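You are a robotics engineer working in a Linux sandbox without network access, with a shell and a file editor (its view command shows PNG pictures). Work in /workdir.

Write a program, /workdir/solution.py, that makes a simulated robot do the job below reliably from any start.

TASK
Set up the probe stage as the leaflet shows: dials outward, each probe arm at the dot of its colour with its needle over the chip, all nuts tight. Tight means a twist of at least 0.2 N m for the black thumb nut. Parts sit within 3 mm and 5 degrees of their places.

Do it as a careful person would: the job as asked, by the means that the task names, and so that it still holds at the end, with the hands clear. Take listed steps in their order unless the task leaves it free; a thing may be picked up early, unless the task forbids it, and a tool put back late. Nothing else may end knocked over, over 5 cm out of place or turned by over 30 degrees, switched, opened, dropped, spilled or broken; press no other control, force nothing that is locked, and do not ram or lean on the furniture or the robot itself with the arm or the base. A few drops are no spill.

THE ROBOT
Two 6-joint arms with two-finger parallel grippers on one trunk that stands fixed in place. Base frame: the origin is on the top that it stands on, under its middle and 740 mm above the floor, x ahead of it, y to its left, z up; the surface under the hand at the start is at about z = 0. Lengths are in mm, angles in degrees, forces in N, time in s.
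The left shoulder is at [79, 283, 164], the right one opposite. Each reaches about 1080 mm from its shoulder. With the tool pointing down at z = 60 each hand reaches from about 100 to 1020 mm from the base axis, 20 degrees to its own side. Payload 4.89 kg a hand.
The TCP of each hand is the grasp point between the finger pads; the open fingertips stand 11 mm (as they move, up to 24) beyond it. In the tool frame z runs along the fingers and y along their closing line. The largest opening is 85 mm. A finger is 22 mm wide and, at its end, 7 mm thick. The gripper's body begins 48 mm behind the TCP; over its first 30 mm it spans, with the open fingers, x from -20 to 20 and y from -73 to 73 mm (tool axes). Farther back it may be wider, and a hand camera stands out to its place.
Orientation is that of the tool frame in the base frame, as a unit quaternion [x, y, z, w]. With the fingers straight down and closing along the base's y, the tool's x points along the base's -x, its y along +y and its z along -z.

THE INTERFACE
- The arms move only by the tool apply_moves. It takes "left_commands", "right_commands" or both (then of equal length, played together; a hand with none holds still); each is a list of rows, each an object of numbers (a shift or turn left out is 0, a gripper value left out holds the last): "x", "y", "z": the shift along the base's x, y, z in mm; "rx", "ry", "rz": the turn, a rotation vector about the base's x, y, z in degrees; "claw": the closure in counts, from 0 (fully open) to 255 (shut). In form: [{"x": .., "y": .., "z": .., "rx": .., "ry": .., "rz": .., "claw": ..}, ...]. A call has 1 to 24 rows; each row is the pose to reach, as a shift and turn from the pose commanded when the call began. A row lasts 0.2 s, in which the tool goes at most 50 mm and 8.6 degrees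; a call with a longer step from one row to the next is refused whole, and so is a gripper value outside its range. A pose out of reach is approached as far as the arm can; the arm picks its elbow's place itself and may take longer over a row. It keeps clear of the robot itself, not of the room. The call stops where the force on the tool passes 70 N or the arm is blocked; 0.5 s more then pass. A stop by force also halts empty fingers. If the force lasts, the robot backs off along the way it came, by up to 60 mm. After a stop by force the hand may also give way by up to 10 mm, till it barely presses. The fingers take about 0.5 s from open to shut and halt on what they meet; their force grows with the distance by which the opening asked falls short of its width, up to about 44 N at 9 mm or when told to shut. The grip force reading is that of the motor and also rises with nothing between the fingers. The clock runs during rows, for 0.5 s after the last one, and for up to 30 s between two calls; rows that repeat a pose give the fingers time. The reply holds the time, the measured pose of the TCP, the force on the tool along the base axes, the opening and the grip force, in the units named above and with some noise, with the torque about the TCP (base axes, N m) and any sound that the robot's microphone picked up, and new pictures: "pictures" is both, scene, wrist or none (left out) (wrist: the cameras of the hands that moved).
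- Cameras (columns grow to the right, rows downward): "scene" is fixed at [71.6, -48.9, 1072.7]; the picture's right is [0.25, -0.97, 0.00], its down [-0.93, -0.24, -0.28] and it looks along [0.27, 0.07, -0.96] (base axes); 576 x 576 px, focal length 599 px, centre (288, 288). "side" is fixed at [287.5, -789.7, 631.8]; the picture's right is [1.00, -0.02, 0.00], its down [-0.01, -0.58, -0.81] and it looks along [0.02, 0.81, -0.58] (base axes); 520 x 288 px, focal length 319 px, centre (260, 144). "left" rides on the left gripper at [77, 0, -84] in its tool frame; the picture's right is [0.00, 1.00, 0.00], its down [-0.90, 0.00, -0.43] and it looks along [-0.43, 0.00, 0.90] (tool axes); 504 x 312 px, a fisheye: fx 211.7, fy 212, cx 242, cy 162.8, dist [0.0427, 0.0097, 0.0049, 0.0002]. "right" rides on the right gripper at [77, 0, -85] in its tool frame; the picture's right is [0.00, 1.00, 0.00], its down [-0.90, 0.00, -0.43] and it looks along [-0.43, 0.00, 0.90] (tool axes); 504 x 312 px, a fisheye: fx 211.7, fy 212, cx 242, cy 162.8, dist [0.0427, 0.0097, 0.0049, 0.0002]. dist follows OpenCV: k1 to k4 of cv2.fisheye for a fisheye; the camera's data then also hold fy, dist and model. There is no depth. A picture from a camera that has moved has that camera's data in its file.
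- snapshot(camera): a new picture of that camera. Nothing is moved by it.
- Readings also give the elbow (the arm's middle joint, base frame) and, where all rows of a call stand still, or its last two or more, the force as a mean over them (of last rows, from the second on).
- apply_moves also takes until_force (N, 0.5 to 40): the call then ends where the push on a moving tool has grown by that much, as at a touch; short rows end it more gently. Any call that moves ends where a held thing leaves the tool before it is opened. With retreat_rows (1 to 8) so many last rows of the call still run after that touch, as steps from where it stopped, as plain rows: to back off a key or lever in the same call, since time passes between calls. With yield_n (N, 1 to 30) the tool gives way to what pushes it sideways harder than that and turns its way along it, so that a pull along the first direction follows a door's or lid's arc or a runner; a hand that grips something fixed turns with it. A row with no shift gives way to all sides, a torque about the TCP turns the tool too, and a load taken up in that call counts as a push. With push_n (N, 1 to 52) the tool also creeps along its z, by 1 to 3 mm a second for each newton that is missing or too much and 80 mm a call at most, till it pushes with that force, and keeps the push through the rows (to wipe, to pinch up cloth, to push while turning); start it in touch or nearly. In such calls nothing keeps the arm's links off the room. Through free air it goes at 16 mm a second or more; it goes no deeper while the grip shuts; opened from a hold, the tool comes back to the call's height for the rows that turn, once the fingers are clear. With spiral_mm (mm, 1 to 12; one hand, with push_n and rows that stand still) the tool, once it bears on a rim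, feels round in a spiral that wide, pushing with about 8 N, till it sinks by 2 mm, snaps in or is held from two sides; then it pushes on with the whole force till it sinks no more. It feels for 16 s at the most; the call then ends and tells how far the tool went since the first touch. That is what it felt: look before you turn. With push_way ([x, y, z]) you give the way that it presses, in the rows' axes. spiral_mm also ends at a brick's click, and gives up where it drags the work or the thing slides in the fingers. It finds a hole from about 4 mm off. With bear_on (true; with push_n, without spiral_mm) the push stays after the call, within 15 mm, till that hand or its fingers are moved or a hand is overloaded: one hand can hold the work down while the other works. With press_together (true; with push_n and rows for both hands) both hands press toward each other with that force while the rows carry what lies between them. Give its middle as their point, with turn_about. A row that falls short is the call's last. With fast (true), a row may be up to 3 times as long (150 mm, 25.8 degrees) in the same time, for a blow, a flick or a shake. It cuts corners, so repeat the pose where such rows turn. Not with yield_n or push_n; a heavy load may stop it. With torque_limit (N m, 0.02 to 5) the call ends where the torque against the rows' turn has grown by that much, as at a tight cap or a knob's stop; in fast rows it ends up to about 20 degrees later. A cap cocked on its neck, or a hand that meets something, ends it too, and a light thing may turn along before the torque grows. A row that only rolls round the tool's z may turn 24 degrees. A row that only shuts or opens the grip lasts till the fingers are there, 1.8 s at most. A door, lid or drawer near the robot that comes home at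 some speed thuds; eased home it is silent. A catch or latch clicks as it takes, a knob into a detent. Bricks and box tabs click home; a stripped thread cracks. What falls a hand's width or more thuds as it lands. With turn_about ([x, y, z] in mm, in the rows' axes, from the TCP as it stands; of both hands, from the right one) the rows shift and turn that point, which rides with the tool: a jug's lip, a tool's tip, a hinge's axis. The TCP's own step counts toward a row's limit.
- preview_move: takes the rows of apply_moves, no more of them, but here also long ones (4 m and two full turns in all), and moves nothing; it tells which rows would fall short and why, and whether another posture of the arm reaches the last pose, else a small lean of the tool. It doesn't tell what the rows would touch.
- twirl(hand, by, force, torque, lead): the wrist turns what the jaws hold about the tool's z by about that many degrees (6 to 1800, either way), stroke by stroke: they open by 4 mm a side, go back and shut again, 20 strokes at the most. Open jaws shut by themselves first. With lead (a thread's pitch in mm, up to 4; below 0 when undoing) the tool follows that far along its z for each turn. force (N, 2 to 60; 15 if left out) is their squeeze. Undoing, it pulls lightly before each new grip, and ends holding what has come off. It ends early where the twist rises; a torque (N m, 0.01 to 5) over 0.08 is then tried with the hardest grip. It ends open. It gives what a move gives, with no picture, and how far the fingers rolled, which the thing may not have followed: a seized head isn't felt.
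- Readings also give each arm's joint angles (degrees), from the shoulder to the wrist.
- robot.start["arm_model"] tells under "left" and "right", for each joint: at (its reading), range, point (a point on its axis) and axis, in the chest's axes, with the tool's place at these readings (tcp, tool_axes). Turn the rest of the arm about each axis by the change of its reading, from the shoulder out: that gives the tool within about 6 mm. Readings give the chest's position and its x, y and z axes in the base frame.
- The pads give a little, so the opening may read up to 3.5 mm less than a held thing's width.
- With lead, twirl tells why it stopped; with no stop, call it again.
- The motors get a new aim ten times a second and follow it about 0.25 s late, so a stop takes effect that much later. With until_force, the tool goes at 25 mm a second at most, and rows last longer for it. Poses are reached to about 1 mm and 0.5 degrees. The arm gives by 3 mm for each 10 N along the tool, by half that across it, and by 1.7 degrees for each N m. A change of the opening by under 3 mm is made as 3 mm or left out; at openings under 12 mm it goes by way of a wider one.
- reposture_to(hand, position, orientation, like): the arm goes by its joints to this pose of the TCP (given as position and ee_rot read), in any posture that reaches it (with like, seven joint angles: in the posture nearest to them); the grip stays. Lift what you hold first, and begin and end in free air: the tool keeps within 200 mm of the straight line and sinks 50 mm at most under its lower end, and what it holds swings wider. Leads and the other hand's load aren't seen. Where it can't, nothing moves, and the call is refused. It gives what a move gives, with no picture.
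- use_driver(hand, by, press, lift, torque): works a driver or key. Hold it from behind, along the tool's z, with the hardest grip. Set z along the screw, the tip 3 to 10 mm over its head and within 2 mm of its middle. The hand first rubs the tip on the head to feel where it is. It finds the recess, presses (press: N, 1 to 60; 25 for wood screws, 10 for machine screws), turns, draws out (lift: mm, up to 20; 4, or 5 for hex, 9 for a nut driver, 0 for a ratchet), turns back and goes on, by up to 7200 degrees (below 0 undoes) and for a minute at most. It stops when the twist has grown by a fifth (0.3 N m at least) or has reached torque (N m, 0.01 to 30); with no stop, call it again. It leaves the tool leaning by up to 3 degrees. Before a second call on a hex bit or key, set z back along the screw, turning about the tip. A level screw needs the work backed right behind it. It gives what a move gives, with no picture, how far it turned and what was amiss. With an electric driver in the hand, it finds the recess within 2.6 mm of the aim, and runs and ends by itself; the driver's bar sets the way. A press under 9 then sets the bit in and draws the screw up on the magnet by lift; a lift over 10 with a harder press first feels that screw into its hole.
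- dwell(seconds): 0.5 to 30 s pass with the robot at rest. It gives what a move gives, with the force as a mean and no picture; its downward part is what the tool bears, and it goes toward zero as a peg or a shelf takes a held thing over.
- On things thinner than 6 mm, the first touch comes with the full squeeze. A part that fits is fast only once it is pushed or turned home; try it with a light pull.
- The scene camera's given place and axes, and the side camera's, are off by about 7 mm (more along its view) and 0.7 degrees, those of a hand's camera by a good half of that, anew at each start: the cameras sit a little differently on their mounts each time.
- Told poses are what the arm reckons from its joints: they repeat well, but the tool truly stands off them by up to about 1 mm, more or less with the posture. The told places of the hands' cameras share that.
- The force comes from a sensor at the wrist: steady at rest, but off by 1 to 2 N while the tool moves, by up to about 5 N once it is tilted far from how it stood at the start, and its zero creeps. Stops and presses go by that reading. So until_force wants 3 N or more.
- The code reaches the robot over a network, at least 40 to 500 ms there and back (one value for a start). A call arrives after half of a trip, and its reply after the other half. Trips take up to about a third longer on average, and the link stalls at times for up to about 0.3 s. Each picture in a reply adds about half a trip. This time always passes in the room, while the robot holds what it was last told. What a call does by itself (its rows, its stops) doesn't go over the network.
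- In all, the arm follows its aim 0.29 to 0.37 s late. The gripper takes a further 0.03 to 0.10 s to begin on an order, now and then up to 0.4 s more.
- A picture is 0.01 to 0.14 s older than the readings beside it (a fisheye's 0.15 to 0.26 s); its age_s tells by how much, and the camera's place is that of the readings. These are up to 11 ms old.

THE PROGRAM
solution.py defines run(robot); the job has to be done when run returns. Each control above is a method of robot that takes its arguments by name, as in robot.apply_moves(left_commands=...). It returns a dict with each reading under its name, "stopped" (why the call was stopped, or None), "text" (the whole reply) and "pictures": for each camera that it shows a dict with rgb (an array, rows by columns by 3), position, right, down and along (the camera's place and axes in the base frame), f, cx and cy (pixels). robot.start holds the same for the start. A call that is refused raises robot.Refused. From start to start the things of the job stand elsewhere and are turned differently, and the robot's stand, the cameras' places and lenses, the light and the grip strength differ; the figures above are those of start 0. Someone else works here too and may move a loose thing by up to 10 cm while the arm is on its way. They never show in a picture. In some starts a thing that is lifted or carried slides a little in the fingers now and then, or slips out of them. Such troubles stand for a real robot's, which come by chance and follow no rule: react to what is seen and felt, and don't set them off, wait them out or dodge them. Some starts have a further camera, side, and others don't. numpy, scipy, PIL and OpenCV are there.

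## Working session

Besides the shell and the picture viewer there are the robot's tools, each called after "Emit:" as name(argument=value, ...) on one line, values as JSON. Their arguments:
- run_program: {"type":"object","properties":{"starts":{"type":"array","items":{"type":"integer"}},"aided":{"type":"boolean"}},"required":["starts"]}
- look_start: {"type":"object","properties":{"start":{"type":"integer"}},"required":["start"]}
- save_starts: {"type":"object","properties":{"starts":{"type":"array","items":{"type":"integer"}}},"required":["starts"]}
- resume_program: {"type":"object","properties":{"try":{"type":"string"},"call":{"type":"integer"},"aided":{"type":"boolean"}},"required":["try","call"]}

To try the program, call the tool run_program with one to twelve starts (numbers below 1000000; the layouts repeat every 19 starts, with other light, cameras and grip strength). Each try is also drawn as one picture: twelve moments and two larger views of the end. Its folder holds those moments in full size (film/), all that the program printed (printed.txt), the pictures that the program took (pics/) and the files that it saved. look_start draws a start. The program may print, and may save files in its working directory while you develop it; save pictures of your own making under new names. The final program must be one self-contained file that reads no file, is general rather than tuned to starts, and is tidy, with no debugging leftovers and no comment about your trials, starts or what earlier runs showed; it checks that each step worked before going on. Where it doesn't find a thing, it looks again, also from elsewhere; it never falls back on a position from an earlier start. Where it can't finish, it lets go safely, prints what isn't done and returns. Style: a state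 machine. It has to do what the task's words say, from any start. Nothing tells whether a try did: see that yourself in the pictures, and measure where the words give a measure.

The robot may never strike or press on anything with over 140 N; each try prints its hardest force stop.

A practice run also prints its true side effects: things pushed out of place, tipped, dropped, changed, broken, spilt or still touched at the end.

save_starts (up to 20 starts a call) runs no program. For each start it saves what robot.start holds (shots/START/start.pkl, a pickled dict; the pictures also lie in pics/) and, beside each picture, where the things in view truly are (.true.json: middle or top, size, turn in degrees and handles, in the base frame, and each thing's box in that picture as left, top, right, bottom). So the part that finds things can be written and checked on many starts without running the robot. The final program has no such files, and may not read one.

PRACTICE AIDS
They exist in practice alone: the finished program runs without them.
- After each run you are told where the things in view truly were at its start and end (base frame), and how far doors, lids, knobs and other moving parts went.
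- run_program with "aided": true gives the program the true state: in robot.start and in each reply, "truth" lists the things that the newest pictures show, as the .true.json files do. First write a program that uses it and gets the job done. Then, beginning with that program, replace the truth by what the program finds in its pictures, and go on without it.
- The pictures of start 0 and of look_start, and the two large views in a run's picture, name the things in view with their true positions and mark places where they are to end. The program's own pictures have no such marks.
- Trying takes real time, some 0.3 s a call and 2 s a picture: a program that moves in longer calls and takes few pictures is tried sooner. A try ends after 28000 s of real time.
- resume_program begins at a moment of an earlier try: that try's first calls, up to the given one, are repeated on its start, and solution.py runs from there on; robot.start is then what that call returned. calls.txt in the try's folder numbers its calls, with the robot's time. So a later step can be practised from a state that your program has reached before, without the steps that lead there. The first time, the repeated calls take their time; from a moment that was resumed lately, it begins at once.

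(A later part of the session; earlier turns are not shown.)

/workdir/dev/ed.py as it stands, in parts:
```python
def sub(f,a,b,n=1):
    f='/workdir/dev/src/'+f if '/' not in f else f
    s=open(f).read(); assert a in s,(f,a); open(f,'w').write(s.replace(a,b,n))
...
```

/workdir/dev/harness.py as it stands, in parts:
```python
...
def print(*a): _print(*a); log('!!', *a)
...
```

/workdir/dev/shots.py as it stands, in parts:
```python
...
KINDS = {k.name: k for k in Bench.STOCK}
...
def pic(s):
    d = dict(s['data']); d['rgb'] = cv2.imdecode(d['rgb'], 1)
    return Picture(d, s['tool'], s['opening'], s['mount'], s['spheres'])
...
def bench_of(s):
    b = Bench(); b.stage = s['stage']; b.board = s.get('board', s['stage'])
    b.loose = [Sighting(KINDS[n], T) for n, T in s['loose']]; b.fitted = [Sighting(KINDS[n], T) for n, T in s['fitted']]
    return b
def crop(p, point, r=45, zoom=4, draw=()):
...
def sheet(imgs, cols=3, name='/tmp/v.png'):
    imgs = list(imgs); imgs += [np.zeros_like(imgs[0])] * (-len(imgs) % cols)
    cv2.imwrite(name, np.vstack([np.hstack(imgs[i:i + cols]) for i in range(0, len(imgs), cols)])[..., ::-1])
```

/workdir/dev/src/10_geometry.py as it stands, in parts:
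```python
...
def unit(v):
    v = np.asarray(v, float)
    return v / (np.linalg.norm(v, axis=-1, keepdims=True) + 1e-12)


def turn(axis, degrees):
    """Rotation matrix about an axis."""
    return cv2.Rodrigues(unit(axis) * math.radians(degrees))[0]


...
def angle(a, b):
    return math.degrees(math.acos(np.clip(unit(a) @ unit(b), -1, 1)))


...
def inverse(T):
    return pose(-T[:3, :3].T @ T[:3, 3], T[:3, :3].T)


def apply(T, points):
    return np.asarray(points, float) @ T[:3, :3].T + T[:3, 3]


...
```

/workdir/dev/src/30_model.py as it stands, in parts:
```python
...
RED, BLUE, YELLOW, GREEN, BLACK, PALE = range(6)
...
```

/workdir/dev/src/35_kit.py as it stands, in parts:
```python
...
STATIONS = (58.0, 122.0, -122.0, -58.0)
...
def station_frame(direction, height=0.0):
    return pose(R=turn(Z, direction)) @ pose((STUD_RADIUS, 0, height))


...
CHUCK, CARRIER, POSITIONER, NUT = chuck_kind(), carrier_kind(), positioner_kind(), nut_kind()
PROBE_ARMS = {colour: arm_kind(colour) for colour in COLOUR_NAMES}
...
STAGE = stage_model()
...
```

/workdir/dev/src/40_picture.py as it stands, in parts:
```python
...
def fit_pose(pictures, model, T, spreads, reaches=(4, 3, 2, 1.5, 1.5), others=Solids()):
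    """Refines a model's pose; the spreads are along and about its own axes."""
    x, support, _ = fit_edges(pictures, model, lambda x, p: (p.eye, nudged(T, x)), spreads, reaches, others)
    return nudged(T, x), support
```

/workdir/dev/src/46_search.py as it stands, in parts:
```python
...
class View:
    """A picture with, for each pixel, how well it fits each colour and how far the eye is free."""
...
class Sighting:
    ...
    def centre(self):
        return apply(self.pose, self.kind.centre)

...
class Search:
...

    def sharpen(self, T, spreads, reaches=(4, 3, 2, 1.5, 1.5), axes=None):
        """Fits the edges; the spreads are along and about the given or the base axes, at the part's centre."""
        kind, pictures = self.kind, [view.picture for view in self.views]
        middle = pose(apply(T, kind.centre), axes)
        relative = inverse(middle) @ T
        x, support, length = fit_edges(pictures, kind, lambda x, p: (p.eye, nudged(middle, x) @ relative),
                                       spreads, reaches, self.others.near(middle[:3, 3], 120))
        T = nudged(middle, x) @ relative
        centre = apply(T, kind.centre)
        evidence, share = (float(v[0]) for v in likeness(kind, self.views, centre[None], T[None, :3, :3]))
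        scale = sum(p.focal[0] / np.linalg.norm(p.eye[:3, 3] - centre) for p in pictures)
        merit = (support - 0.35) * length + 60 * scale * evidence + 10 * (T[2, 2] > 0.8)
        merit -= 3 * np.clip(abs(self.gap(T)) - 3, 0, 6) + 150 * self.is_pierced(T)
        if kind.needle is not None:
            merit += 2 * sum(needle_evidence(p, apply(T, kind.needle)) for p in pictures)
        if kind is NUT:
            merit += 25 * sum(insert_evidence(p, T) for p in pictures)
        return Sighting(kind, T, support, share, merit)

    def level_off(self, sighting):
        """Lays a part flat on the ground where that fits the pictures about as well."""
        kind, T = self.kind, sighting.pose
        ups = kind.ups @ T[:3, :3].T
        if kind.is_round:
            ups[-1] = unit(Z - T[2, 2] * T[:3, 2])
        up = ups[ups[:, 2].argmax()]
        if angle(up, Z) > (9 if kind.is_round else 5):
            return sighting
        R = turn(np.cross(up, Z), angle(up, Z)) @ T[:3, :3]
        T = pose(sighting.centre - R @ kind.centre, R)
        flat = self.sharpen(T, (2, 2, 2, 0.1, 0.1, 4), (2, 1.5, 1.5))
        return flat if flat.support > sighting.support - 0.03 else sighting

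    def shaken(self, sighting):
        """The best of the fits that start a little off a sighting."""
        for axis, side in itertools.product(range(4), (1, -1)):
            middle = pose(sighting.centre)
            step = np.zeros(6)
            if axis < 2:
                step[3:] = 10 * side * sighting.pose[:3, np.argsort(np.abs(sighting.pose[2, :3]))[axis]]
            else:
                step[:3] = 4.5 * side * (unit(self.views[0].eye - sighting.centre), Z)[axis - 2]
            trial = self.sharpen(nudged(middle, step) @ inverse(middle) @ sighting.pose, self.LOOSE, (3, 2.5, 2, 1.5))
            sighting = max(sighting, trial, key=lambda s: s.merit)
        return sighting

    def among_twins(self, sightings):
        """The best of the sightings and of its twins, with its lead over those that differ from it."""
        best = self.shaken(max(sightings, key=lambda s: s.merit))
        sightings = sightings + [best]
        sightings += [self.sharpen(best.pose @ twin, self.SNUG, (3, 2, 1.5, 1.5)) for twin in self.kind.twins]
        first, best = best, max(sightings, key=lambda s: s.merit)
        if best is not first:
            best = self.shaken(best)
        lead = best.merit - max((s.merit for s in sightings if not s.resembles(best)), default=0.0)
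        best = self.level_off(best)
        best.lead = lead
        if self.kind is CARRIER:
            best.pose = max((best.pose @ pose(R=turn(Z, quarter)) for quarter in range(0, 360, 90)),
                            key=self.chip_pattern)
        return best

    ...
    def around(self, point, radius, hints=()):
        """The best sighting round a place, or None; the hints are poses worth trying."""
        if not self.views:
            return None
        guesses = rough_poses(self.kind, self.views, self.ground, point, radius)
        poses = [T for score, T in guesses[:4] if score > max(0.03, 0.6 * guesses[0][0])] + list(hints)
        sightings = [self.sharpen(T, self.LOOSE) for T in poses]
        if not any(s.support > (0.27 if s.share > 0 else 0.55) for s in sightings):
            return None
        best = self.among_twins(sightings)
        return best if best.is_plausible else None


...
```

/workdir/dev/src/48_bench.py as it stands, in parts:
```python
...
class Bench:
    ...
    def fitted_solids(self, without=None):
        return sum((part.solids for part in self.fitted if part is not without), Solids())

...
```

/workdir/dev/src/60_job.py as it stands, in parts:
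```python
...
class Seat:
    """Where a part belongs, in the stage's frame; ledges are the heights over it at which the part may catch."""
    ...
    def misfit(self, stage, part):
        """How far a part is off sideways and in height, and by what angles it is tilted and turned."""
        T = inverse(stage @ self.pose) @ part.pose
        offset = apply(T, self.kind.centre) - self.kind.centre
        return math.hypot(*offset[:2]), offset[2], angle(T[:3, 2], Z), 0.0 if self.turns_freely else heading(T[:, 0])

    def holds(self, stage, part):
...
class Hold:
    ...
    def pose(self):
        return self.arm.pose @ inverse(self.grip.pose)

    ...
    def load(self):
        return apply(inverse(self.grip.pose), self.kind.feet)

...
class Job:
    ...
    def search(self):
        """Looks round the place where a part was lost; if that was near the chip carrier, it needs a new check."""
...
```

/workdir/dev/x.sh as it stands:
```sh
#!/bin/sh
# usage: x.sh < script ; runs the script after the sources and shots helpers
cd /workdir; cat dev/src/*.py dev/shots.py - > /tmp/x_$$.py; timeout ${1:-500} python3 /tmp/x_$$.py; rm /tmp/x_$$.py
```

```bash
cd /workdir && cat dev/shots.py; cat dev/src/35_kit.py; sed -n 300,314p dev/src/60_job.py
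```

```text
# helpers to re-load harness shots: exec after the solution's source
import pickle, glob
np.set_printoptions(precision=2, suppress=True, linewidth=200)
KINDS = {k.name: k for k in Bench.STOCK}
def load(run): return pickle.load(open('/workdir/runs/%s/shots.pkl' % run, 'rb'))
def pic(s):
    d = dict(s['data']); d['rgb'] = cv2.imdecode(d['rgb'], 1)
    return Picture(d, s['tool'], s['opening'], s['mount'], s['spheres'])
def view(s): return View(pic(s), bench_of(s))
def bench_of(s):
    b = Bench(); b.stage = s['stage']; b.board = s.get('board', s['stage'])
    b.loose = [Sighting(KINDS[n], T) for n, T in s['loose']]; b.fitted = [Sighting(KINDS[n], T) for n, T in s['fitted']]
    return b
def crop(p, point, r=45, zoom=4, draw=()):
    img = cv2.resize(np.clip(p.image, 0, 255).astype(np.uint8), None, fx=zoom, fy=zoom, interpolation=cv2.INTER_CUBIC)
    for model, T, col in draw:
        pts, tan = model.outline(apply(inverse(T), p.eye[:3, 3]))[:2]
        for a, b in zip(p.project(apply(T, pts - 0.6 * tan)), p.project(apply(T, pts + 0.6 * tan))):
            cv2.line(img, tuple(((a + .5) * zoom).astype(int).tolist()), tuple(((b + .5) * zoom).astype(int).tolist()), col, 1)
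    c = (p.project(np.array([point], float))[0] * zoom).astype(int); R = r * zoom
    img = cv2.copyMakeBorder(img, R, R, R, R, cv2.BORDER_CONSTANT); c = np.clip(c, 0, np.array(img.shape[1::-1]) - 2 * R)
    return img[c[1]:c[1] + 2 * R, c[0]:c[0] + 2 * R]
def sheet(imgs, cols=3, name='/tmp/v.png'):
    imgs = list(imgs); imgs += [np.zeros_like(imgs[0])] * (-len(imgs) % cols)
    cv2.imwrite(name, np.vstack([np.hstack(imgs[i:i + cols]) for i in range(0, len(imgs), cols)])[..., ::-1])
# --------------------------------------------------------------------------------------
# The kit. A part's frame lies at the foot of its bore, with x pointing outward
# --------------------------------------------------------------------------------------

BOARD_TOP, PLATE_TOP, STUD_TOP = 8.0, 26.0, 80.0
STATIONS = (58.0, 122.0, -122.0, -58.0)
STUD_RADIUS, DOT_RADIUS = 82.0, 122.0


def station_frame(direction, height=0.0):
    return pose(R=turn(Z, direction)) @ pose((STUD_RADIUS, 0, height))


def stage_model():
    """The base plate, in a frame on the table under its centre pin."""
    z = PLATE_TOP
    solids = box((-94.5, -129.5, 0), (94.5, 129.5, z)) + cylinder((0, 0, z), (0, 0, z + 8), 5)
    edges = [loop(rectangle(-94.1, 94.1, -129, 129, z), 0, 8), ring((0, 0, z + 8), 4.2),
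             loop(rectangle(-89.3, -76.7, -25, 25, z), -1)]
    barrels = []
    for direction in STATIONS:
        T = station_frame(direction)
        fittings = cylinder((0, 0, z), (0, 0, STUD_TOP - 1), 3)
        marks = [ring((DOT_RADIUS - STUD_RADIUS, 0, z), 7, -1), ring((0, 0, STUD_TOP), 2)]
        for end in (1, -1):
            outer, inner, short, top = 26.3 * end, 23.6 * end, 16.3 * end, z + 7
            fittings += box((outer, -18.3, z), (inner, 18.3, top))
            marks += [line((outer, -18.3, top), (outer, 18.3, top), end * X),
                      line((inner, -15.6, top), (inner, 15.6, top))]
            for side in (1, -1):
                fittings += box((outer, 18.3 * side, z), (short, 15.6 * side, top))
                marks.append(line((outer, 18.3 * side, top), (short, 18.3 * side, top), side * Y, 5))
        solids += fittings.at(T)
        edges.append(moved_edges(np.vstack(marks), T))
        barrels.append((apply(T, (0, 0, 64)), apply(T, (0, 0, 76)), 3, 0))
    return Model(solids, edges, barrels)


def board_solids():
    """The kit board with the rests for the probe arms, in the stage's frame."""
    solids = box((-108, -380, -10), (212, 380, BOARD_TOP))
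    for x, y in itertools.product((-23, -76), (-256, -220, 220, 256)):
        solids += box((x - 12, y - 4, 0), (x + 12, y + 4, 16))
    return solids


def disc(radius, z0, z1):
    return cylinder((0, 0, z0), (0, 0, z1), radius)


def upright_edges(x0, x1, half_width, height):
    return [line((x, y, 0), (x, y, height)) for x in (x0, x1) for y in (-half_width, half_width)]


def round_flanks(radius, z0, z1):
    return [(pose((0, 0, (z0 + z1) / 2), turn(Z, way)), (0, radius, (z1 - z0) / 2)) for way in range(0, 180, 15)]


def box_flanks(centre, x, y, z):
    return [(pose(centre), (x, y, z)), (pose(centre, turn(X, 90)), (x, z, y))]


def chuck_kind():
    wall = Solids()
    for direction in range(0, 360, 20):
        wall += box((19.3, -4.4, 12), (26.4, 4.4, 16)).at(pose(R=turn(Z, direction)))
    edges = [ring((0, 0, 0), 26.8), ring((0, 0, 16), 26.5), ring((0, 0, 16), 19.3), ring((0, 0, 12), 19.2),
             ring((0, 0, -0.1), 5.5, 1)]
    pieces = [(disc(26.8, 0, 12) + wall, YELLOW, 0.5), (disc(5.5, -0.1, 1), BLACK, 1)]
    return Kind("chuck", pieces, edges, [((0, 0, 0), (0, 0, 16), 26.8, 0)], centre=(0, 0, 8), ups=[Z, -Z, X],
                twins=[turn(X, 180)], patch=([YELLOW], 14, 26), flanks=round_flanks(26.8, 0, 16), is_round=True)


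def carrier_kind():
    edges = [ring((0, 0, 0), 18), ring((0, 0, 13), 18), loop(rectangle(-11.5, 11.5, -11.5, 11.5, 14.2), 1),
             loop(rectangle(-5.8, 5.8, -5.8, 5.8, 15), -1)]
    pieces = [(disc(18, 0, 13), PALE, 1), (box((-11.5, -11.5, 13), (11.5, 11.5, 14.2)), BLACK, 2),
              (box((-5.8, -5.8, 14), (5.8, 5.8, 15)), PALE, 0.3)]
    return Kind("chip carrier", pieces, edges, [((0, 0, 0), (0, 0, 13), 18, 0)], centre=(0, 0, 7), ups=[Z, -Z, X],
                twins=[turn(X, 180), turn(Z, 45)], patch=([PALE, BLACK], 13, 17), flanks=round_flanks(18, 0, 13),
                is_round=True)


def positioner_kind():
    dial = (26.3, 0, 20), (34.8, 0, 20)
    body = box((-22, -14, 0), (22, 14, 30))
    edges = [loop(rectangle(-22, 22, -14, 14, 0)), loop(rectangle(-22.1, 22.1, -14.1, 14.1, 10.4), 0, 8),
             ring(dial[0], 6.5, 1, X, 2), ring(dial[1], 6.5, 1, X, 2)]
    edges += [ring((0, 0, z), 3.7, 1, weight=3) for z in (-0.1, 30.1)] + upright_edges(-22, 22, 14, 34)
    for side in (1, -1):
        body += box((-22, 7.8 * side, 30), (22, 14 * side, 34))
        edges += [loop(rectangle(-22, 22, 7.8 * side, 14 * side, 34)),
                  line((22 * side, -6.5, 30), (22 * side, 6.5, 30))]
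    pieces = [(body, PALE, 1), (cylinder(*dial, 6.5), BLACK, 3), (disc(3.7, -0.1, 30.1), BLACK, 5)]
    return Kind("positioner", pieces, edges, [(*dial, 6.5, 1)], centre=(0, 0, 17), ups=[Z, Y, -Y, X, -Z],
                twins=[turn(axis, 180) for axis in (X, Y, Z)] + [turn(X, 90), turn(X, -90)],
                patch=([PALE], 32, 16), flanks=box_flanks((0, 0, 17), 22, 14, 17))


def arm_kind(colour):
    rod, needle = ((-26, 0, 7), (-62.5, 0, 7)), np.array([(-62.5, 0, 7), (-76, 0, -2.5)])
    edges = [loop(rectangle(-26, 22, -6, 6, z)) for z in (0, 12)] + upright_edges(-26, 22, 6, 12)
    edges += [ring((0, 0, z), 3.65, 1, weight=3) for z in (-0.1, 12.1)] + [line((-62.5, -1, 7), (-62.5, 1, 7))]
    pieces = [(box((-26, -6, 0), (22, 6, 12)), colour, 1), (cylinder(*rod, 1.75), YELLOW, 2),
              (disc(3.65, -0.1, 12.1), BLACK, 4), (cylinder(*needle, 0.5), PALE, 0.01)]
    return Kind(f"{COLOUR_NAMES[colour]} probe arm", pieces, edges, [(*rod, 1.75, 0)], centre=(-2, 0, 6),
                ups=[Z, Y, -Y, -X, -Z], twins=[turn(X, roll) for roll in (90, 180, 270)], patch=([colour], 11, 9),
                flanks=box_flanks((-2, 0, 6), 24, 6, 6), needle=needle)


def nut_kind():
    edges = [ring((0, 0, 4), 12.8, 1), ring((0, 0, 13.5), 12.8), ring((0, 0, 0), 7.5), ring((0, 0, 14), 4.8, -1),
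             ring((0, 0, 14.1), 3, 1), ring((0, 0, -0.1), 3, 1, weight=2)]
    pieces = [(disc(12.8, 4, 13.5) + disc(7.5, 0, 4), BLACK, 2), (disc(4.8, 13, 14), YELLOW, 6),
              (disc(3, 13.5, 14.1), BLACK, 1)]
    barrels = [((0, 0, 4), (0, 0, 13.5), 12.8, 1), ((0, 0, 0), (0, 0, 4), 7.5, 1)]
    return Kind("thumb nut", pieces, edges, barrels, centre=(0, 0, 8.5), ups=[Z, -Z, X], twins=[turn(X, 180)],
                patch=([BLACK, YELLOW], 12, 13), flanks=round_flanks(12.8, 4, 13.5), is_round=True)


CHUCK, CARRIER, POSITIONER, NUT = chuck_kind(), carrier_kind(), positioner_kind(), nut_kind()
PROBE_ARMS = {colour: arm_kind(colour) for colour in COLOUR_NAMES}
CHIP_SQUARES = np.array([(s * x, s * y, 15) for s in (1, -1) for x, y in ((-1.4, 4.3), (1.4, 1.4), (4.3, -1.4))])
STAGE = stage_model()
STUD_AXES = np.array([station_frame(way, z)[:3, 3] for way in STATIONS for z in np.arange(PLATE_TOP, STUD_TOP, 1.0)])
PLATE = box((-94.5, -129.5, 0), (94.5, 129.5, PLATE_TOP))
BOARD = board_solids()
TABLE = box((-400, -1200, -100), (1200, 1200, 0))
BACK_WALL = box((705, -1200, 0), (900, 1200, 900))


def leaflet_space(y0, y1):
    """The wedge that the leaflet takes up, leaning back behind the board."""
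    return box((0, y0, -20), (250, y1, 318)).at(pose((488, 0, 0), turn(Y, 26)))


            view = self.cell.look_at(part.centre, 170, (55, 45, 35) if from_side else (35, 20, 50), views,
                                     part.pose[:3, 0] if from_side else None)
            views += [view] if view else []
            if count > 0:
                found = self.bench.search(part.kind, views, part).around(part.centre, 14, [part.pose])
                if view is None or (found.lead > 30 if found else count > 1):
                    break
        return found

    def inspect(self):
        """Measures the chosen part, and sees whether its neighbours still lie as they did."""
        views = []
        found = self.look_closely(self.part, views)
        self.bench.forget(self.part)
        if found is None or any(found.overlaps(other) for other in self.bench.fitted):
```

```bash
cd /workdir && grep -B4 "does not sit" runs/01[0-9]*/log.txt | grep "seen in\|does not" | cut -c1-200; dev/x.sh <<'EOF'
S=load('019_start1915')
imgs=[]
k=PROBE_ARMS[BLUE]
for i in range(73,78):
    s=S[i]; p=pic(s); T=s['stage']@station_frame(-58,56)
    imgs.append(crop(p,apply(T,(-15,0,6)),r=60,zoom=3))
sheet(imgs,3)
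EOF
```

```text
runs/010_start2/log.txt- 233.2    seen in [36, 37, 38] nothing
runs/010_start2/log.txt: 233.2 !! check: the chip carrier does not sit as it should
runs/011_start2/log.txt- 218.9    seen in [39, 40] [272.2 -10.8  25.8] yaw 52.8 tilt 4.7 sup 0.59 share 0.97 lead 35 | err [-0.6 -0.2 -0.3] yaw 53/-98 tilt 5/0
runs/011_start2/log.txt: 218.9 !! check: the chuck does not sit as it should
runs/011_start2/log.txt- 591.9    seen in [89, 90, 91, 92, 93] [322.2 -75.4  62.1] yaw -58.2 tilt 90.0 sup 0.57 share 0.59 lead 24 | err [2.2 2.1 1.1] yaw -58/-58 tilt 90/0
runs/011_start2/log.txt: 591.9 !! check: the blue probe arm at the blue dot does not sit as it should
runs/011_start2/log.txt- 921.5    seen in [144, 145] [223.1 -76.8  65.4] yaw -121.2 tilt 110.4 sup 0.49 share 0.50 lead 39 | err [-3.3  1.2  3.3] yaw -121/-122 tilt 110/0
runs/011_start2/log.txt: 921.5 !! check: the green probe arm at the green dot does not sit as it should
runs/011_start3/log.txt- 560.4    seen in [91, 92, 93] [224.4 -75.6  62.2] yaw -121.7 tilt 90.0 sup 0.52 share 0.59 lead 39 | err [-2.6  1.   1.2] yaw -122/-121 tilt 90/0
runs/011_start3/log.txt: 560.4 !! check: the green probe arm at the green dot does not sit as it should
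runs/011_start6/log.txt- 560.6    seen in [85, 86, 87, 88, 89] [223.8  23.9  61.4] yaw -122.7 tilt 90.0 sup 0.52 share 0.50 lead 24 | err [-1.8  0.2  0.4] yaw -123/-123 tilt 90/0
runs/011_start6/log.txt: 560.6 !! check: the green probe arm at the green dot does not sit as it should
runs/011_start6/log.txt- 639.2    seen in [95, 96] [223.1 156.9  62.8] yaw 122.0 tilt 100.8 sup 0.65 share 0.55 lead 46 | err [-1.8 -0.6  1.1] yaw 122/122 tilt 101/0
runs/011_start6/log.txt: 639.2 !! check: the yellow probe arm at the yellow dot does not sit as it should
runs/014_start17/log.txt-1390.5    seen in [140, 141, 142] nothing
runs/014_start17/log.txt:1390.5 !! check: the thumb nut at the red dot does not sit as it should
runs/014_start5/log.txt- 672.6    seen in [105, 106] [314.4  62.5  59.2] yaw 57.8 tilt 15.6 sup 0.48 share 0.54 lead 48 | err [-1.   2.   1.8] yaw 58/58 tilt 16/0
runs/014_start5/log.txt: 672.6 !! check: the red probe arm at the red dot does not sit as it should
runs/014_start6/log.txt- 526.4    seen in [80, 81] [228.1  20.1  57.2] yaw -122.4 tilt 19.0 sup 0.54 share 0.47 lead 37 | err [-0.2 -0.8 -0.2] yaw -122/-122 tilt 19/0
runs/014_start6/log.txt: 526.4 !! check: the green probe arm at the green dot does not sit as it should
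runs/014_start6/log.txt- 548.7    seen in [85, 86] [228.6  19.9  56.4] yaw -122.8 tilt 11.4 sup 0.54 share 0.47 lead 65 | err [ 0.  -0.8 -0.5] yaw -123/-122 tilt 11/0
runs/014_start6/log.txt: 548.7 !! check: the green probe arm at the green dot does not sit as it should
runs/014_start6/log.txt-1103.0    seen in [138, 139, 140] nothing
runs/014_start6/log.txt:1103.0 !! check: the thumb nut at the blue dot does not sit as it should
runs/017_start25/log.txt- 702.8    seen in [91, 92] [227.9  22.2  56.4] yaw -122.9 tilt 17.3 sup 0.51 share 0.48 lead 52 | err [-0.3  0.1 -0.4] yaw -123/-122 tilt 17/0
runs/017_start25/log.txt: 702.8 !! check: the green probe arm at the green dot does not sit as it should
runs/019_start1903/log.txt- 642.7    seen in [94, 95] [313.9 -78.6  57.4] yaw -59.2 tilt 12.0 sup 0.50 share 0.51 lead 62 | err [-2.1  1.   0.8] yaw -59/-58 tilt 12/0
runs/019_start1903/log.txt: 642.7 !! check: the blue probe arm at the blue dot does not sit as it should
runs/019_start1915/log.txt- 509.5    seen in [73, 74] [ 316.5 -179.2   55.9] yaw -58.9 tilt 7.9 sup 0.53 share 0.63 lead 55 | err [ 0.1 -0.5  0. ] yaw -59/-58 tilt 8/0
runs/019_start1915/log.txt: 509.5 !! check: the blue probe arm at the blue dot does not sit as it should
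```

View /tmp/v.png

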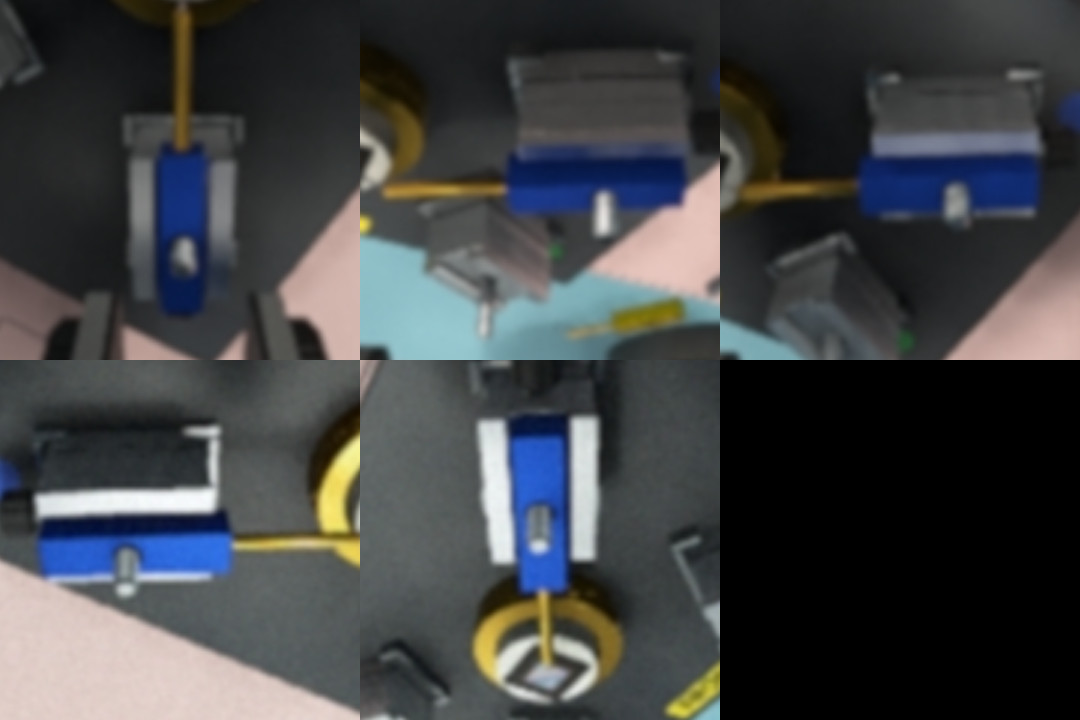

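```bash
cd /workdir && nproc && cat > dev/checks.py <<'EOF'
import re, os
def check_cases(runs, what='probe arm'):
    for run in runs:
        if not os.path.exists('/workdir/runs/%s/shots.pkl' % run): continue
        L = open('/workdir/runs/%s/log.txt' % run).read().split('\n'); S = None; state = ''
        for l in L:
            m = re.match(r' *[\d.]+ ([A-Z_]+) (.*) #\d+', l)
            if m: state, name = m.groups()
            m = re.search(r'seen in \[([\d, ]+)\]', l)
            if m and what in name and state in ('CHECK', 'INSPECT'):
                S = S or load(run); idx = [int(i) for i in m.group(1).split(',')]; s = S[idx[-1]]
                b = bench_of(s)
                if state == 'CHECK':
                    kind = KINDS[s['seat'][0]]; T = b.stage @ s['seat'][1]
                else:
                    kind = KINDS[s['part'][0]]; T = s['part'][1]
                    if np.linalg.norm((T - b.stage)[:2, 3]) > 95: continue
                cands = [p for p in b.loose + b.fitted if p.kind is kind]
                part = min(cands, key=lambda p: np.linalg.norm(p.pose[:3, 3] - T[:3, 3]))
                yield run, state, idx, kind, part, b, [View(pic(S[i]), b) for i in idx], l
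EOF
(cat dev/checks.py; cat <<'EOF'
runs = sorted(os.path.basename(d) for d in glob.glob('/workdir/runs/01[4-9]_*'))
for run, state, idx, kind, part, b, views, l in check_cases(runs):
    se = b.search(kind, views, part)
    d = min(STATIONS, key=lambda d: np.linalg.norm((b.stage @ station_frame(d, 56) - part.pose)[:3, 3]))
    T = b.stage @ station_frame(d, 56)
    out = []
    for zs in (1.5, 0.4):
        up = se.sharpen(T, (1.5, 1.5, zs, .5, .5, 3), (3, 2, 1.5, 1.5)); dn = se.sharpen(T @ kind.twins[1], (1.5, 1.5, zs, .5, .5, 3), (3, 2, 1.5, 1.5))
        out.append('sup %.2f/%.2f dz %4.1f/%4.1f lead %4.0f' % (up.support, dn.support, up.centre[2] - 62, dn.centre[2] - 62, up.merit - dn.merit))
    m = re.search(r'tilt ([\d.]+) sup ([\d.]+).*lead (\d+)', l)
    print(run[:3] + run[9:], state[:2], len(idx), kind.name[:3], m and m.groups(), ' | '.join(out), flush=True)
EOF
) | dev/x.sh 560 > /tmp/chk.txt; wc -l /tmp/chk.txt; awk '{print $NF, $0}' /tmp/chk.txt | sort -n | cut -d' ' -f2- | head -24; echo; awk -F"'" '$2>5' /tmp/chk.txt
```

```text
2
163 /tmp/chk.txt
0191905 CH 2 red ('0.0', '0.69', '40') sup 0.59/0.52 dz  2.2/ 1.7 lead   17 | sup 0.36/0.55 dz -0.3/ 0.6 lead -143
01728 CH 4 gre ('0.0', '0.60', '73') sup 0.52/0.53 dz -0.7/-0.2 lead  -37 | sup 0.47/0.53 dz -0.3/-0.2 lead  -89
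01416 CH 3 red ('0.0', '0.64', '49') sup 0.60/0.62 dz  0.5/ 0.7 lead  -28 | sup 0.59/0.62 dz  0.3/ 0.4 lead  -24
0191917 CH 3 gre ('2.5', '0.63', '76') sup 0.37/0.57 dz  0.2/-0.9 lead -150 | sup 0.47/0.55 dz -0.6/-0.7 lead  -19
0146 CH 2 yel ('2.3', '0.65', '32') sup 0.63/0.62 dz  0.8/ 0.2 lead   -9 | sup 0.61/0.62 dz  0.3/ 0.2 lead  -18
01725 CH 3 blu ('0.0', '0.61', '46') sup 0.62/0.62 dz -0.6/-0.7 lead   15 | sup 0.62/0.63 dz -0.4/-0.6 lead   -7
0191912 CH 3 blu ('0.0', '0.58', '31') sup 0.57/0.55 dz -0.6/-0.7 lead   -3 | sup 0.55/0.54 dz -0.3/-0.4 lead   -4
0145 CH 2 red ('15.6', '0.48', '48') sup 0.47/0.54 dz -0.5/-0.4 lead  -10 | sup 0.47/0.54 dz -0.3/-0.3 lead   -1
0145 IN 2 red ('1.7', '0.62', '84') sup 0.52/0.50 dz  0.3/ 0.3 lead    8 | sup 0.51/0.50 dz  0.2/ 0.3 lead   -1
01725 CH 2 yel ('2.6', '0.62', '56') sup 0.60/0.59 dz  0.5/ 0.1 lead   -6 | sup 0.58/0.58 dz  0.4/ 0.1 lead   -1
0147 CH 2 gre ('2.3', '0.66', '56') sup 0.62/0.64 dz -0.5/-0.8 lead   25 | sup 0.60/0.60 dz -0.3/-0.5 lead    1
0146 CH 2 blu ('1.8', '0.64', '51') sup 0.51/0.55 dz -1.7/-1.7 lead   -1 | sup 0.39/0.41 dz -0.0/-0.7 lead    2
01614 CH 2 red ('0.0', '0.55', '49') sup 0.52/0.56 dz -0.0/ 0.4 lead    4 | sup 0.52/0.55 dz -0.0/ 0.2 lead    3
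01618 CH 2 red ('2.1', '0.60', '34') sup 0.59/0.61 dz -0.4/-0.4 lead    4 | sup 0.59/0.61 dz -0.3/-0.3 lead    7
0176 CH 2 yel ('0.0', '0.63', '58') sup 0.63/0.60 dz  0.8/ 0.6 lead   13 | sup 0.62/0.59 dz  0.5/ 0.3 lead    8
0173 IN 2 yel ('167.2', '0.58', '46') sup 0.13/0.16 dz  0.8/ 1.2 lead  -10 | sup 0.12/0.12 dz  0.1/ 0.0 lead    9
01726 CH 3 yel ('0.0', '0.73', '45') sup 0.72/0.67 dz -0.6/-0.6 lead   13 | sup 0.71/0.67 dz -0.4/-0.5 lead   10
0191903 CH 3 gre ('1.9', '0.59', '43') sup 0.55/0.55 dz -0.6/-0.9 lead    1 | sup 0.56/0.53 dz -0.4/-0.7 lead   10
01617 CH 3 gre ('0.0', '0.62', '73') sup 0.62/0.62 dz -0.5/-0.6 lead   25 | sup 0.60/0.62 dz -0.3/-0.4 lead   13
0191903 CH 2 blu ('12.0', '0.50', '62') sup 0.54/0.57 dz -0.0/ 0.1 lead   -2 | sup 0.56/0.58 dz -0.1/ 0.0 lead   14
01412 CH 3 blu ('0.0', '0.58', '48') sup 0.58/0.54 dz -0.7/-1.0 lead   29 | sup 0.54/0.51 dz -0.3/-0.7 lead   17
01728 CH 3 blu ('0.0', '0.65', '39') sup 0.65/0.66 dz -0.4/-0.5 lead   18 | sup 0.66/0.67 dz -0.3/-0.4 lead   17
0176 CH 2 gre ('2.0', '0.58', '30') sup 0.48/0.49 dz  0.1/-0.1 lead   16 | sup 0.48/0.49 dz  0.0/-0.0 lead   17
0176 CH 2 blu ('0.0', '0.59', '40') sup 0.46/0.33 dz -2.2/ 0.3 lead   70 | sup 0.31/0.33 dz -0.3/ 0.1 lead   19

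01413 CH 3 gre ('5.2', '0.59', '33') sup 0.56/0.55 dz -0.3/-0.5 lead   16 | sup 0.57/0.55 dz -0.1/-0.4 lead   38
0145 CH 2 red ('15.6', '0.48', '48') sup 0.47/0.54 dz -0.5/-0.4 lead  -10 | sup 0.47/0.54 dz -0.3/-0.3 lead   -1
0145 CH 2 red ('5.1', '0.61', '85') sup 0.52/0.43 dz  0.8/ 0.1 lead   91 | sup 0.54/0.44 dz  0.2/ 0.0 lead  100
0146 CH 2 gre ('19.0', '0.54', '37') sup 0.50/0.50 dz -0.2/-0.5 lead   42 | sup 0.49/0.50 dz -0.1/-0.3 lead   39
0146 CH 2 gre ('11.4', '0.54', '65') sup 0.47/0.44 dz -0.0/-0.3 lead   46 | sup 0.47/0.44 dz -0.0/-0.2 lead   44
01721 CH 2 red ('5.1', '0.61', '50') sup 0.57/0.55 dz  0.4/ 0.2 lead   38 | sup 0.55/0.55 dz  0.3/ 0.2 lead   28
01725 CH 2 gre ('17.3', '0.51', '52') sup 0.50/0.45 dz -0.4/-0.3 lead   53 | sup 0.51/0.43 dz -0.2/-0.1 lead   57
0173 IN 2 yel ('167.2', '0.58', '46') sup 0.13/0.16 dz  0.8/ 1.2 lead  -10 | sup 0.12/0.12 dz  0.1/ 0.0 lead    9
0191903 CH 2 blu ('12.0', '0.50', '62') sup 0.54/0.57 dz -0.0/ 0.1 lead   -2 | sup 0.56/0.58 dz -0.1/ 0.0 lead   14
0191903 IN 3 blu ('5.7', '0.55', '40') sup 0.51/0.52 dz  0.2/-0.0 lead   16 | sup 0.52/0.52 dz -0.0/-0.0 lead   21
0191915 CH 2 blu ('7.9', '0.53', '55') sup 0.51/0.50 dz  0.2/-0.3 lead   59 | sup 0.51/0.50 dz  0.2/-0.2 lead   60
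0191915 IN 3 blu ('172.5', '0.55', '31') sup 0.57/0.50 dz -0.7/-1.0 lead   71 | sup 0.56/0.50 dz -0.6/-0.7 lead   74
```

```bash
cd /workdir && cat dev/ed.py; cat > /tmp/e.py <<'EOF'
exec(open('/workdir/dev/ed.py').read())
sub('46_search.py', '''    def level_off(self, sighting):
        """Lays a part flat on the ground where that fits the pictures about as well."""
        kind, T = self.kind, sighting.pose
        ups = kind.ups @ T[:3, :3].T
        if kind.is_round:
            ups[-1] = unit(Z - T[2, 2] * T[:3, 2])
        up = ups[ups[:, 2].argmax()]
        if angle(up, Z) > (9 if kind.is_round else 5):
            return sighting
        R = turn(np.cross(up, Z), angle(up, Z)) @ T[:3, :3]
        T = pose(sighting.centre - R @ kind.centre, R)
        flat''', '''    def levelled(self, T):
        """The nearest pose in which the part lies flat, and the angle to it."""
        kind = self.kind
        ups = kind.ups @ T[:3, :3].T
        if kind.is_round:
            ups[-1] = unit(Z - T[2, 2] * T[:3, 2])
        up = ups[ups[:, 2].argmax()]
        R = turn(np.cross(up, Z), angle(up, Z)) @ T[:3, :3]
        return pose(apply(T, kind.centre) - R @ kind.centre, R), angle(up, Z)

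    def settle(self, T, spreads, reaches=(4, 3, 2, 1.5, 1.5)):
        """Like sharpen, for a part that is not held: a stud in its bore keeps it straight."""
        if not self.is_threaded(T):
            sighting = self.sharpen(T, spreads, reaches)
            if not self.is_threaded(sighting.pose):
                return sighting
            T = sighting.pose
        sighting = self.sharpen(self.levelled(T)[0], (*spreads[:3], 0.7, 0.7, spreads[5]), reaches)
        sighting.merit += 15 * (T[2, 2] > 0)
        return sighting

    def level_off(self, sighting):
        """Lays a part flat on the ground where that fits the pictures about as well."""
        T, tilt = self.levelled(sighting.pose)
        if tilt > (9 if self.kind.is_round else 5):
            return sighting
        flat''')
sub('46_search.py', '''    def sharpen(self, T, spreads, reaches=(4''', '''    def is_threaded(self, T):
        """Tells whether a stud would run along the part's bore."""
        studs = apply(inverse(T), self.studs) - self.kind.centre * Z
        return abs(T[2, 2]) > 0.85 and np.linalg.norm(studs, axis=1).min() < 4

    def sharpen(self, T, spreads, reaches=(4''')
sub('46_search.py', 'trial = self.sharpen(nudged', 'trial = self.settle(nudged')
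sub('46_search.py', 'sightings += [self.sharpen(best.pose @ twin', 'sightings += [self.settle(best.pose @ twin')
sub('46_search.py', 'sightings = [self.sharpen(T, self.LOOSE) for T in poses]', 'sightings = [self.settle(T, self.LOOSE) for T in poses]')
EOF
python3 /tmp/e.py
(cat dev/checks.py; cat <<'EOF'
runs = sorted(os.path.basename(d) for d in glob.glob('/workdir/runs/01[4-9]_*'))
for run, state, idx, kind, part, b, views, l in check_cases(runs):
    f = b.search(kind, views, part).around(part.centre, 14, [part.pose])
    d = min(STATIONS, key=lambda d: np.linalg.norm((b.stage @ station_frame(d, 56) - part.pose)[:3, 3]))
    seat = Seat(kind, '', station_frame(d, 56), [])
    stage = fit_pose([v.picture for v in views], STAGE, b.stage, (1.5, 1.5, 0.3, 0.03, 0.03, 0.4), (4, 3, 2, 1.5, 1.5), b.fitted_solids())[0]
    m = re.search(r'tilt ([\d.]+) sup ([\d.]+).*lead (\d+)', l)
    print(run[:3] + run[9:], state[:2], len(idx), kind.name[:3], m and m.groups(), seat.holds(stage, f), f and np.array(seat.misfit(stage, f)), f and 'sup %.2f lead %.0f' % (f.support, f.lead), flush=True)
EOF
) | dev/x.sh 570 > /tmp/chk2.txt; wc -l /tmp/chk2.txt; grep False /tmp/chk2.txt; echo; awk '{print $NF, $0}' /tmp/chk2.txt | sort -n | cut -d' ' -f2- | head -12; echo; awk -F"'" '$2>5' /tmp/chk2.txt
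```

```text
def sub(f,a,b,n=1):
    f='/workdir/dev/src/'+f if '/' not in f else f
    s=open(f).read(); assert a in s,(f,a); open(f,'w').write(s.replace(a,b,n))
def cut(f,a,b,new):
    f='/workdir/dev/src/'+f if '/' not in f else f
    s=open(f).read(); i=s.index(a); j=s.index(b,i) if b else len(s); open(f,'w').write(s[:i]+new+s[j:])
163 /tmp/chk2.txt
0173 IN 2 yel ('167.2', '0.58', '46') False [  79.65  -36.3   167.21 -149.15] sup 0.58 lead 46

0146 CH 2 yel ('2.3', '0.65', '32') True [ 1.04  0.39  0.03 -0.46] sup 0.62 lead 6
01725 CH 2 yel ('2.6', '0.62', '56') True [ 0.83  0.37  0.03 -0.51] sup 0.58 lead 12
0176 CH 2 yel ('0.0', '0.63', '58') True [1.22 0.33 0.02 0.1 ] sup 0.63 lead 18
0191903 IN 3 blu ('5.7', '0.55', '40') True [ 1.05  0.31  0.02 -0.55] sup 0.50 lead 22
0191912 CH 3 blu ('0.0', '0.58', '31') True [ 0.53 -0.36  0.03  0.07] sup 0.58 lead 26
0191918 CH 3 blu ('0.0', '0.67', '39') True [1.23 0.13 0.02 0.18] sup 0.67 lead 27
01726 CH 3 yel ('0.0', '0.73', '45') True [ 0.61 -0.5   0.03  0.15] sup 0.73 lead 28
0191903 CH 3 gre ('1.9', '0.59', '43') True [ 0.77 -0.47  0.02  0.05] sup 0.55 lead 30
0191913 CH 2 gre ('0.0', '0.62', '32') True [ 1.13 -0.57  0.02  0.33] sup 0.62 lead 32
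01618 CH 2 red ('2.1', '0.60', '34') True [ 0.88 -0.54  0.76 -1.08] sup 0.62 lead 33
0176 CH 2 gre ('2.0', '0.58', '30') True [ 0.84 -0.56  0.49 -0.7 ] sup 0.56 lead 34
01618 CH 2 yel ('0.0', '0.68', '38') True [ 0.97 -0.24  0.02  1.17] sup 0.68 lead 38

01413 CH 3 gre ('5.2', '0.59', '33') True [ 0.94 -0.19  0.   -0.86] sup 0.56 lead 58
0145 CH 2 red ('15.6', '0.48', '48') True [1.79 0.86 0.03 1.05] sup 0.51 lead 40
0145 CH 2 red ('5.1', '0.61', '85') True [ 0.64  0.53  0.01 -0.98] sup 0.52 lead 54
0146 CH 2 gre ('19.0', '0.54', '37') True [ 1.43 -0.74  0.36  0.12] sup 0.55 lead 51
0146 CH 2 gre ('11.4', '0.54', '65') True [ 1.37 -0.7   0.46  0.19] sup 0.56 lead 52
01721 CH 2 red ('5.1', '0.61', '50') True [ 1.79  0.47  0.02 -0.89] sup 0.59 lead 48
01725 CH 2 gre ('17.3', '0.51', '52') True [ 0.99 -0.05  0.02 -2.25] sup 0.50 lead 64
0173 IN 2 yel ('167.2', '0.58', '46') False [  79.65  -36.3   167.21 -149.15] sup 0.58 lead 46
0191903 CH 2 blu ('12.0', '0.50', '62') True [ 0.94  0.12  0.   -0.45] sup 0.55 lead 51
0191903 IN 3 blu ('5.7', '0.55', '40') True [ 1.05  0.31  0.02 -0.55] sup 0.50 lead 22
0191915 CH 2 blu ('7.9', '0.53', '55') True [0.77 0.33 0.55 0.96] sup 0.53 lead 64
0191915 IN 3 blu ('172.5', '0.55', '31') True [ 1.33  0.4   0.03 -1.25] sup 0.54 lead 65
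```

```bash
cd /workdir && (cat dev/checks.py; cat <<'EOF'
runs = sorted(os.path.basename(d) for d in glob.glob('/workdir/runs/019_*'))
for what in ('positioner', 'thumb nut'):
  for run, state, idx, kind, part, b, views, l in check_cases(runs, what):
    f = b.search(kind, views, part).around(part.centre, 14, [part.pose])
    d = min(STATIONS, key=lambda d: np.linalg.norm((b.stage @ station_frame(d, 56) - part.pose)[:3, 3]))
    seat = Seat(kind, '', station_frame(d, 26 if kind is POSITIONER else 75.5), [])
    stage = fit_pose([v.picture for v in views], STAGE, b.stage, (1.5, 1.5, 0.3, 0.03, 0.03, 0.4), (4, 3, 2, 1.5, 1.5), b.fitted_solids())[0]
    m = re.search(r'([\d.]+)\] yaw.*tilt ([\d.]+) sup ([\d.]+).*lead (\d+)', l)
    print(run[:3] + run[9:], state[:2], len(idx), kind.name[:3], m and m.groups(), seat.holds(stage, f), f and np.array(seat.misfit(stage, f)), f and 'sup %.2f lead %.0f' % (f.support, f.lead), flush=True)
EOF
) | dev/x.sh 570 > /tmp/chk3.txt; wc -l /tmp/chk3.txt; grep False /tmp/chk3.txt; echo; awk '{print $NF, $0}' /tmp/chk3.txt | sort -n | cut -d' ' -f2- | head -6; grep thu /tmp/chk3.txt | sed 's/.*\[//; s/\].*//' | awk '{print $2}' | sort -n | tr '\n' ' '
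```

```text
137 /tmp/chk3.txt

0191915 CH 2 pos ('26.3', '2.1', '0.49', '65') True [ 0.16  0.39  0.01 -0.23] sup 0.46 lead 51
0191903 CH 2 pos ('25.6', '0.0', '0.52', '60') True [ 0.65 -0.11  0.01  0.28] sup 0.52 lead 67
0191905 CH 2 pos ('26.5', '0.0', '0.67', '82') True [ 0.84  0.25  0.02 -0.26] sup 0.66 lead 69
0191908 CH 2 pos ('26.2', '0.0', '0.65', '87') True [ 0.44  0.06  0.01 -0.03] sup 0.65 lead 82
0191912 CH 2 pos ('26.5', '0.0', '0.59', '88') True [0.29 0.49 0.03 0.15] sup 0.59 lead 83
0191913 CH 2 pos ('26.1', '0.0', '0.62', '79') True [ 0.39 -0.08  0.01  0.15] sup 0.62 lead 87
-8.12 -7.89 -7.81 -7.79 -7.78 -7.74 -7.72 -7.65 -7.64 -7.63 -7.62 -7.6 -7.6 -7.58 -7.58 -7.57 -7.54 -7.5 -7.49 -7.43 -7.42 -7.41 -7.41 -7.39 -7.36 -7.34 -7.31 -7.3 -7.25 -7.21 -7.17 -7.13 -7.12 -7.11 -7.09 -7.05 -7.01 -7.01 -6.97 -6.95 -6.93 -6.87 -6.86 -6.6 -2.08 -2.03 -1.89 -1.85 -1.82 -1.76 -1.72 -1.71 -1.71 -1.69 -1.64 -1.57 -1.55 -1.55 -1.51 -1.45 -1.44 -1.41 -1.39 -1.38 -1.37 -1.37 -1.37 -1.35 -1.34 -1.33 -1.32 -1.32 -1.31 -1.31 -1.31 -1.29 -1.27 -1.25 -1.23 -1.22 -1.19 -1.19 -1.17 -1.14 -1.12 -1. -0.99 -0.8 -0.57 
```

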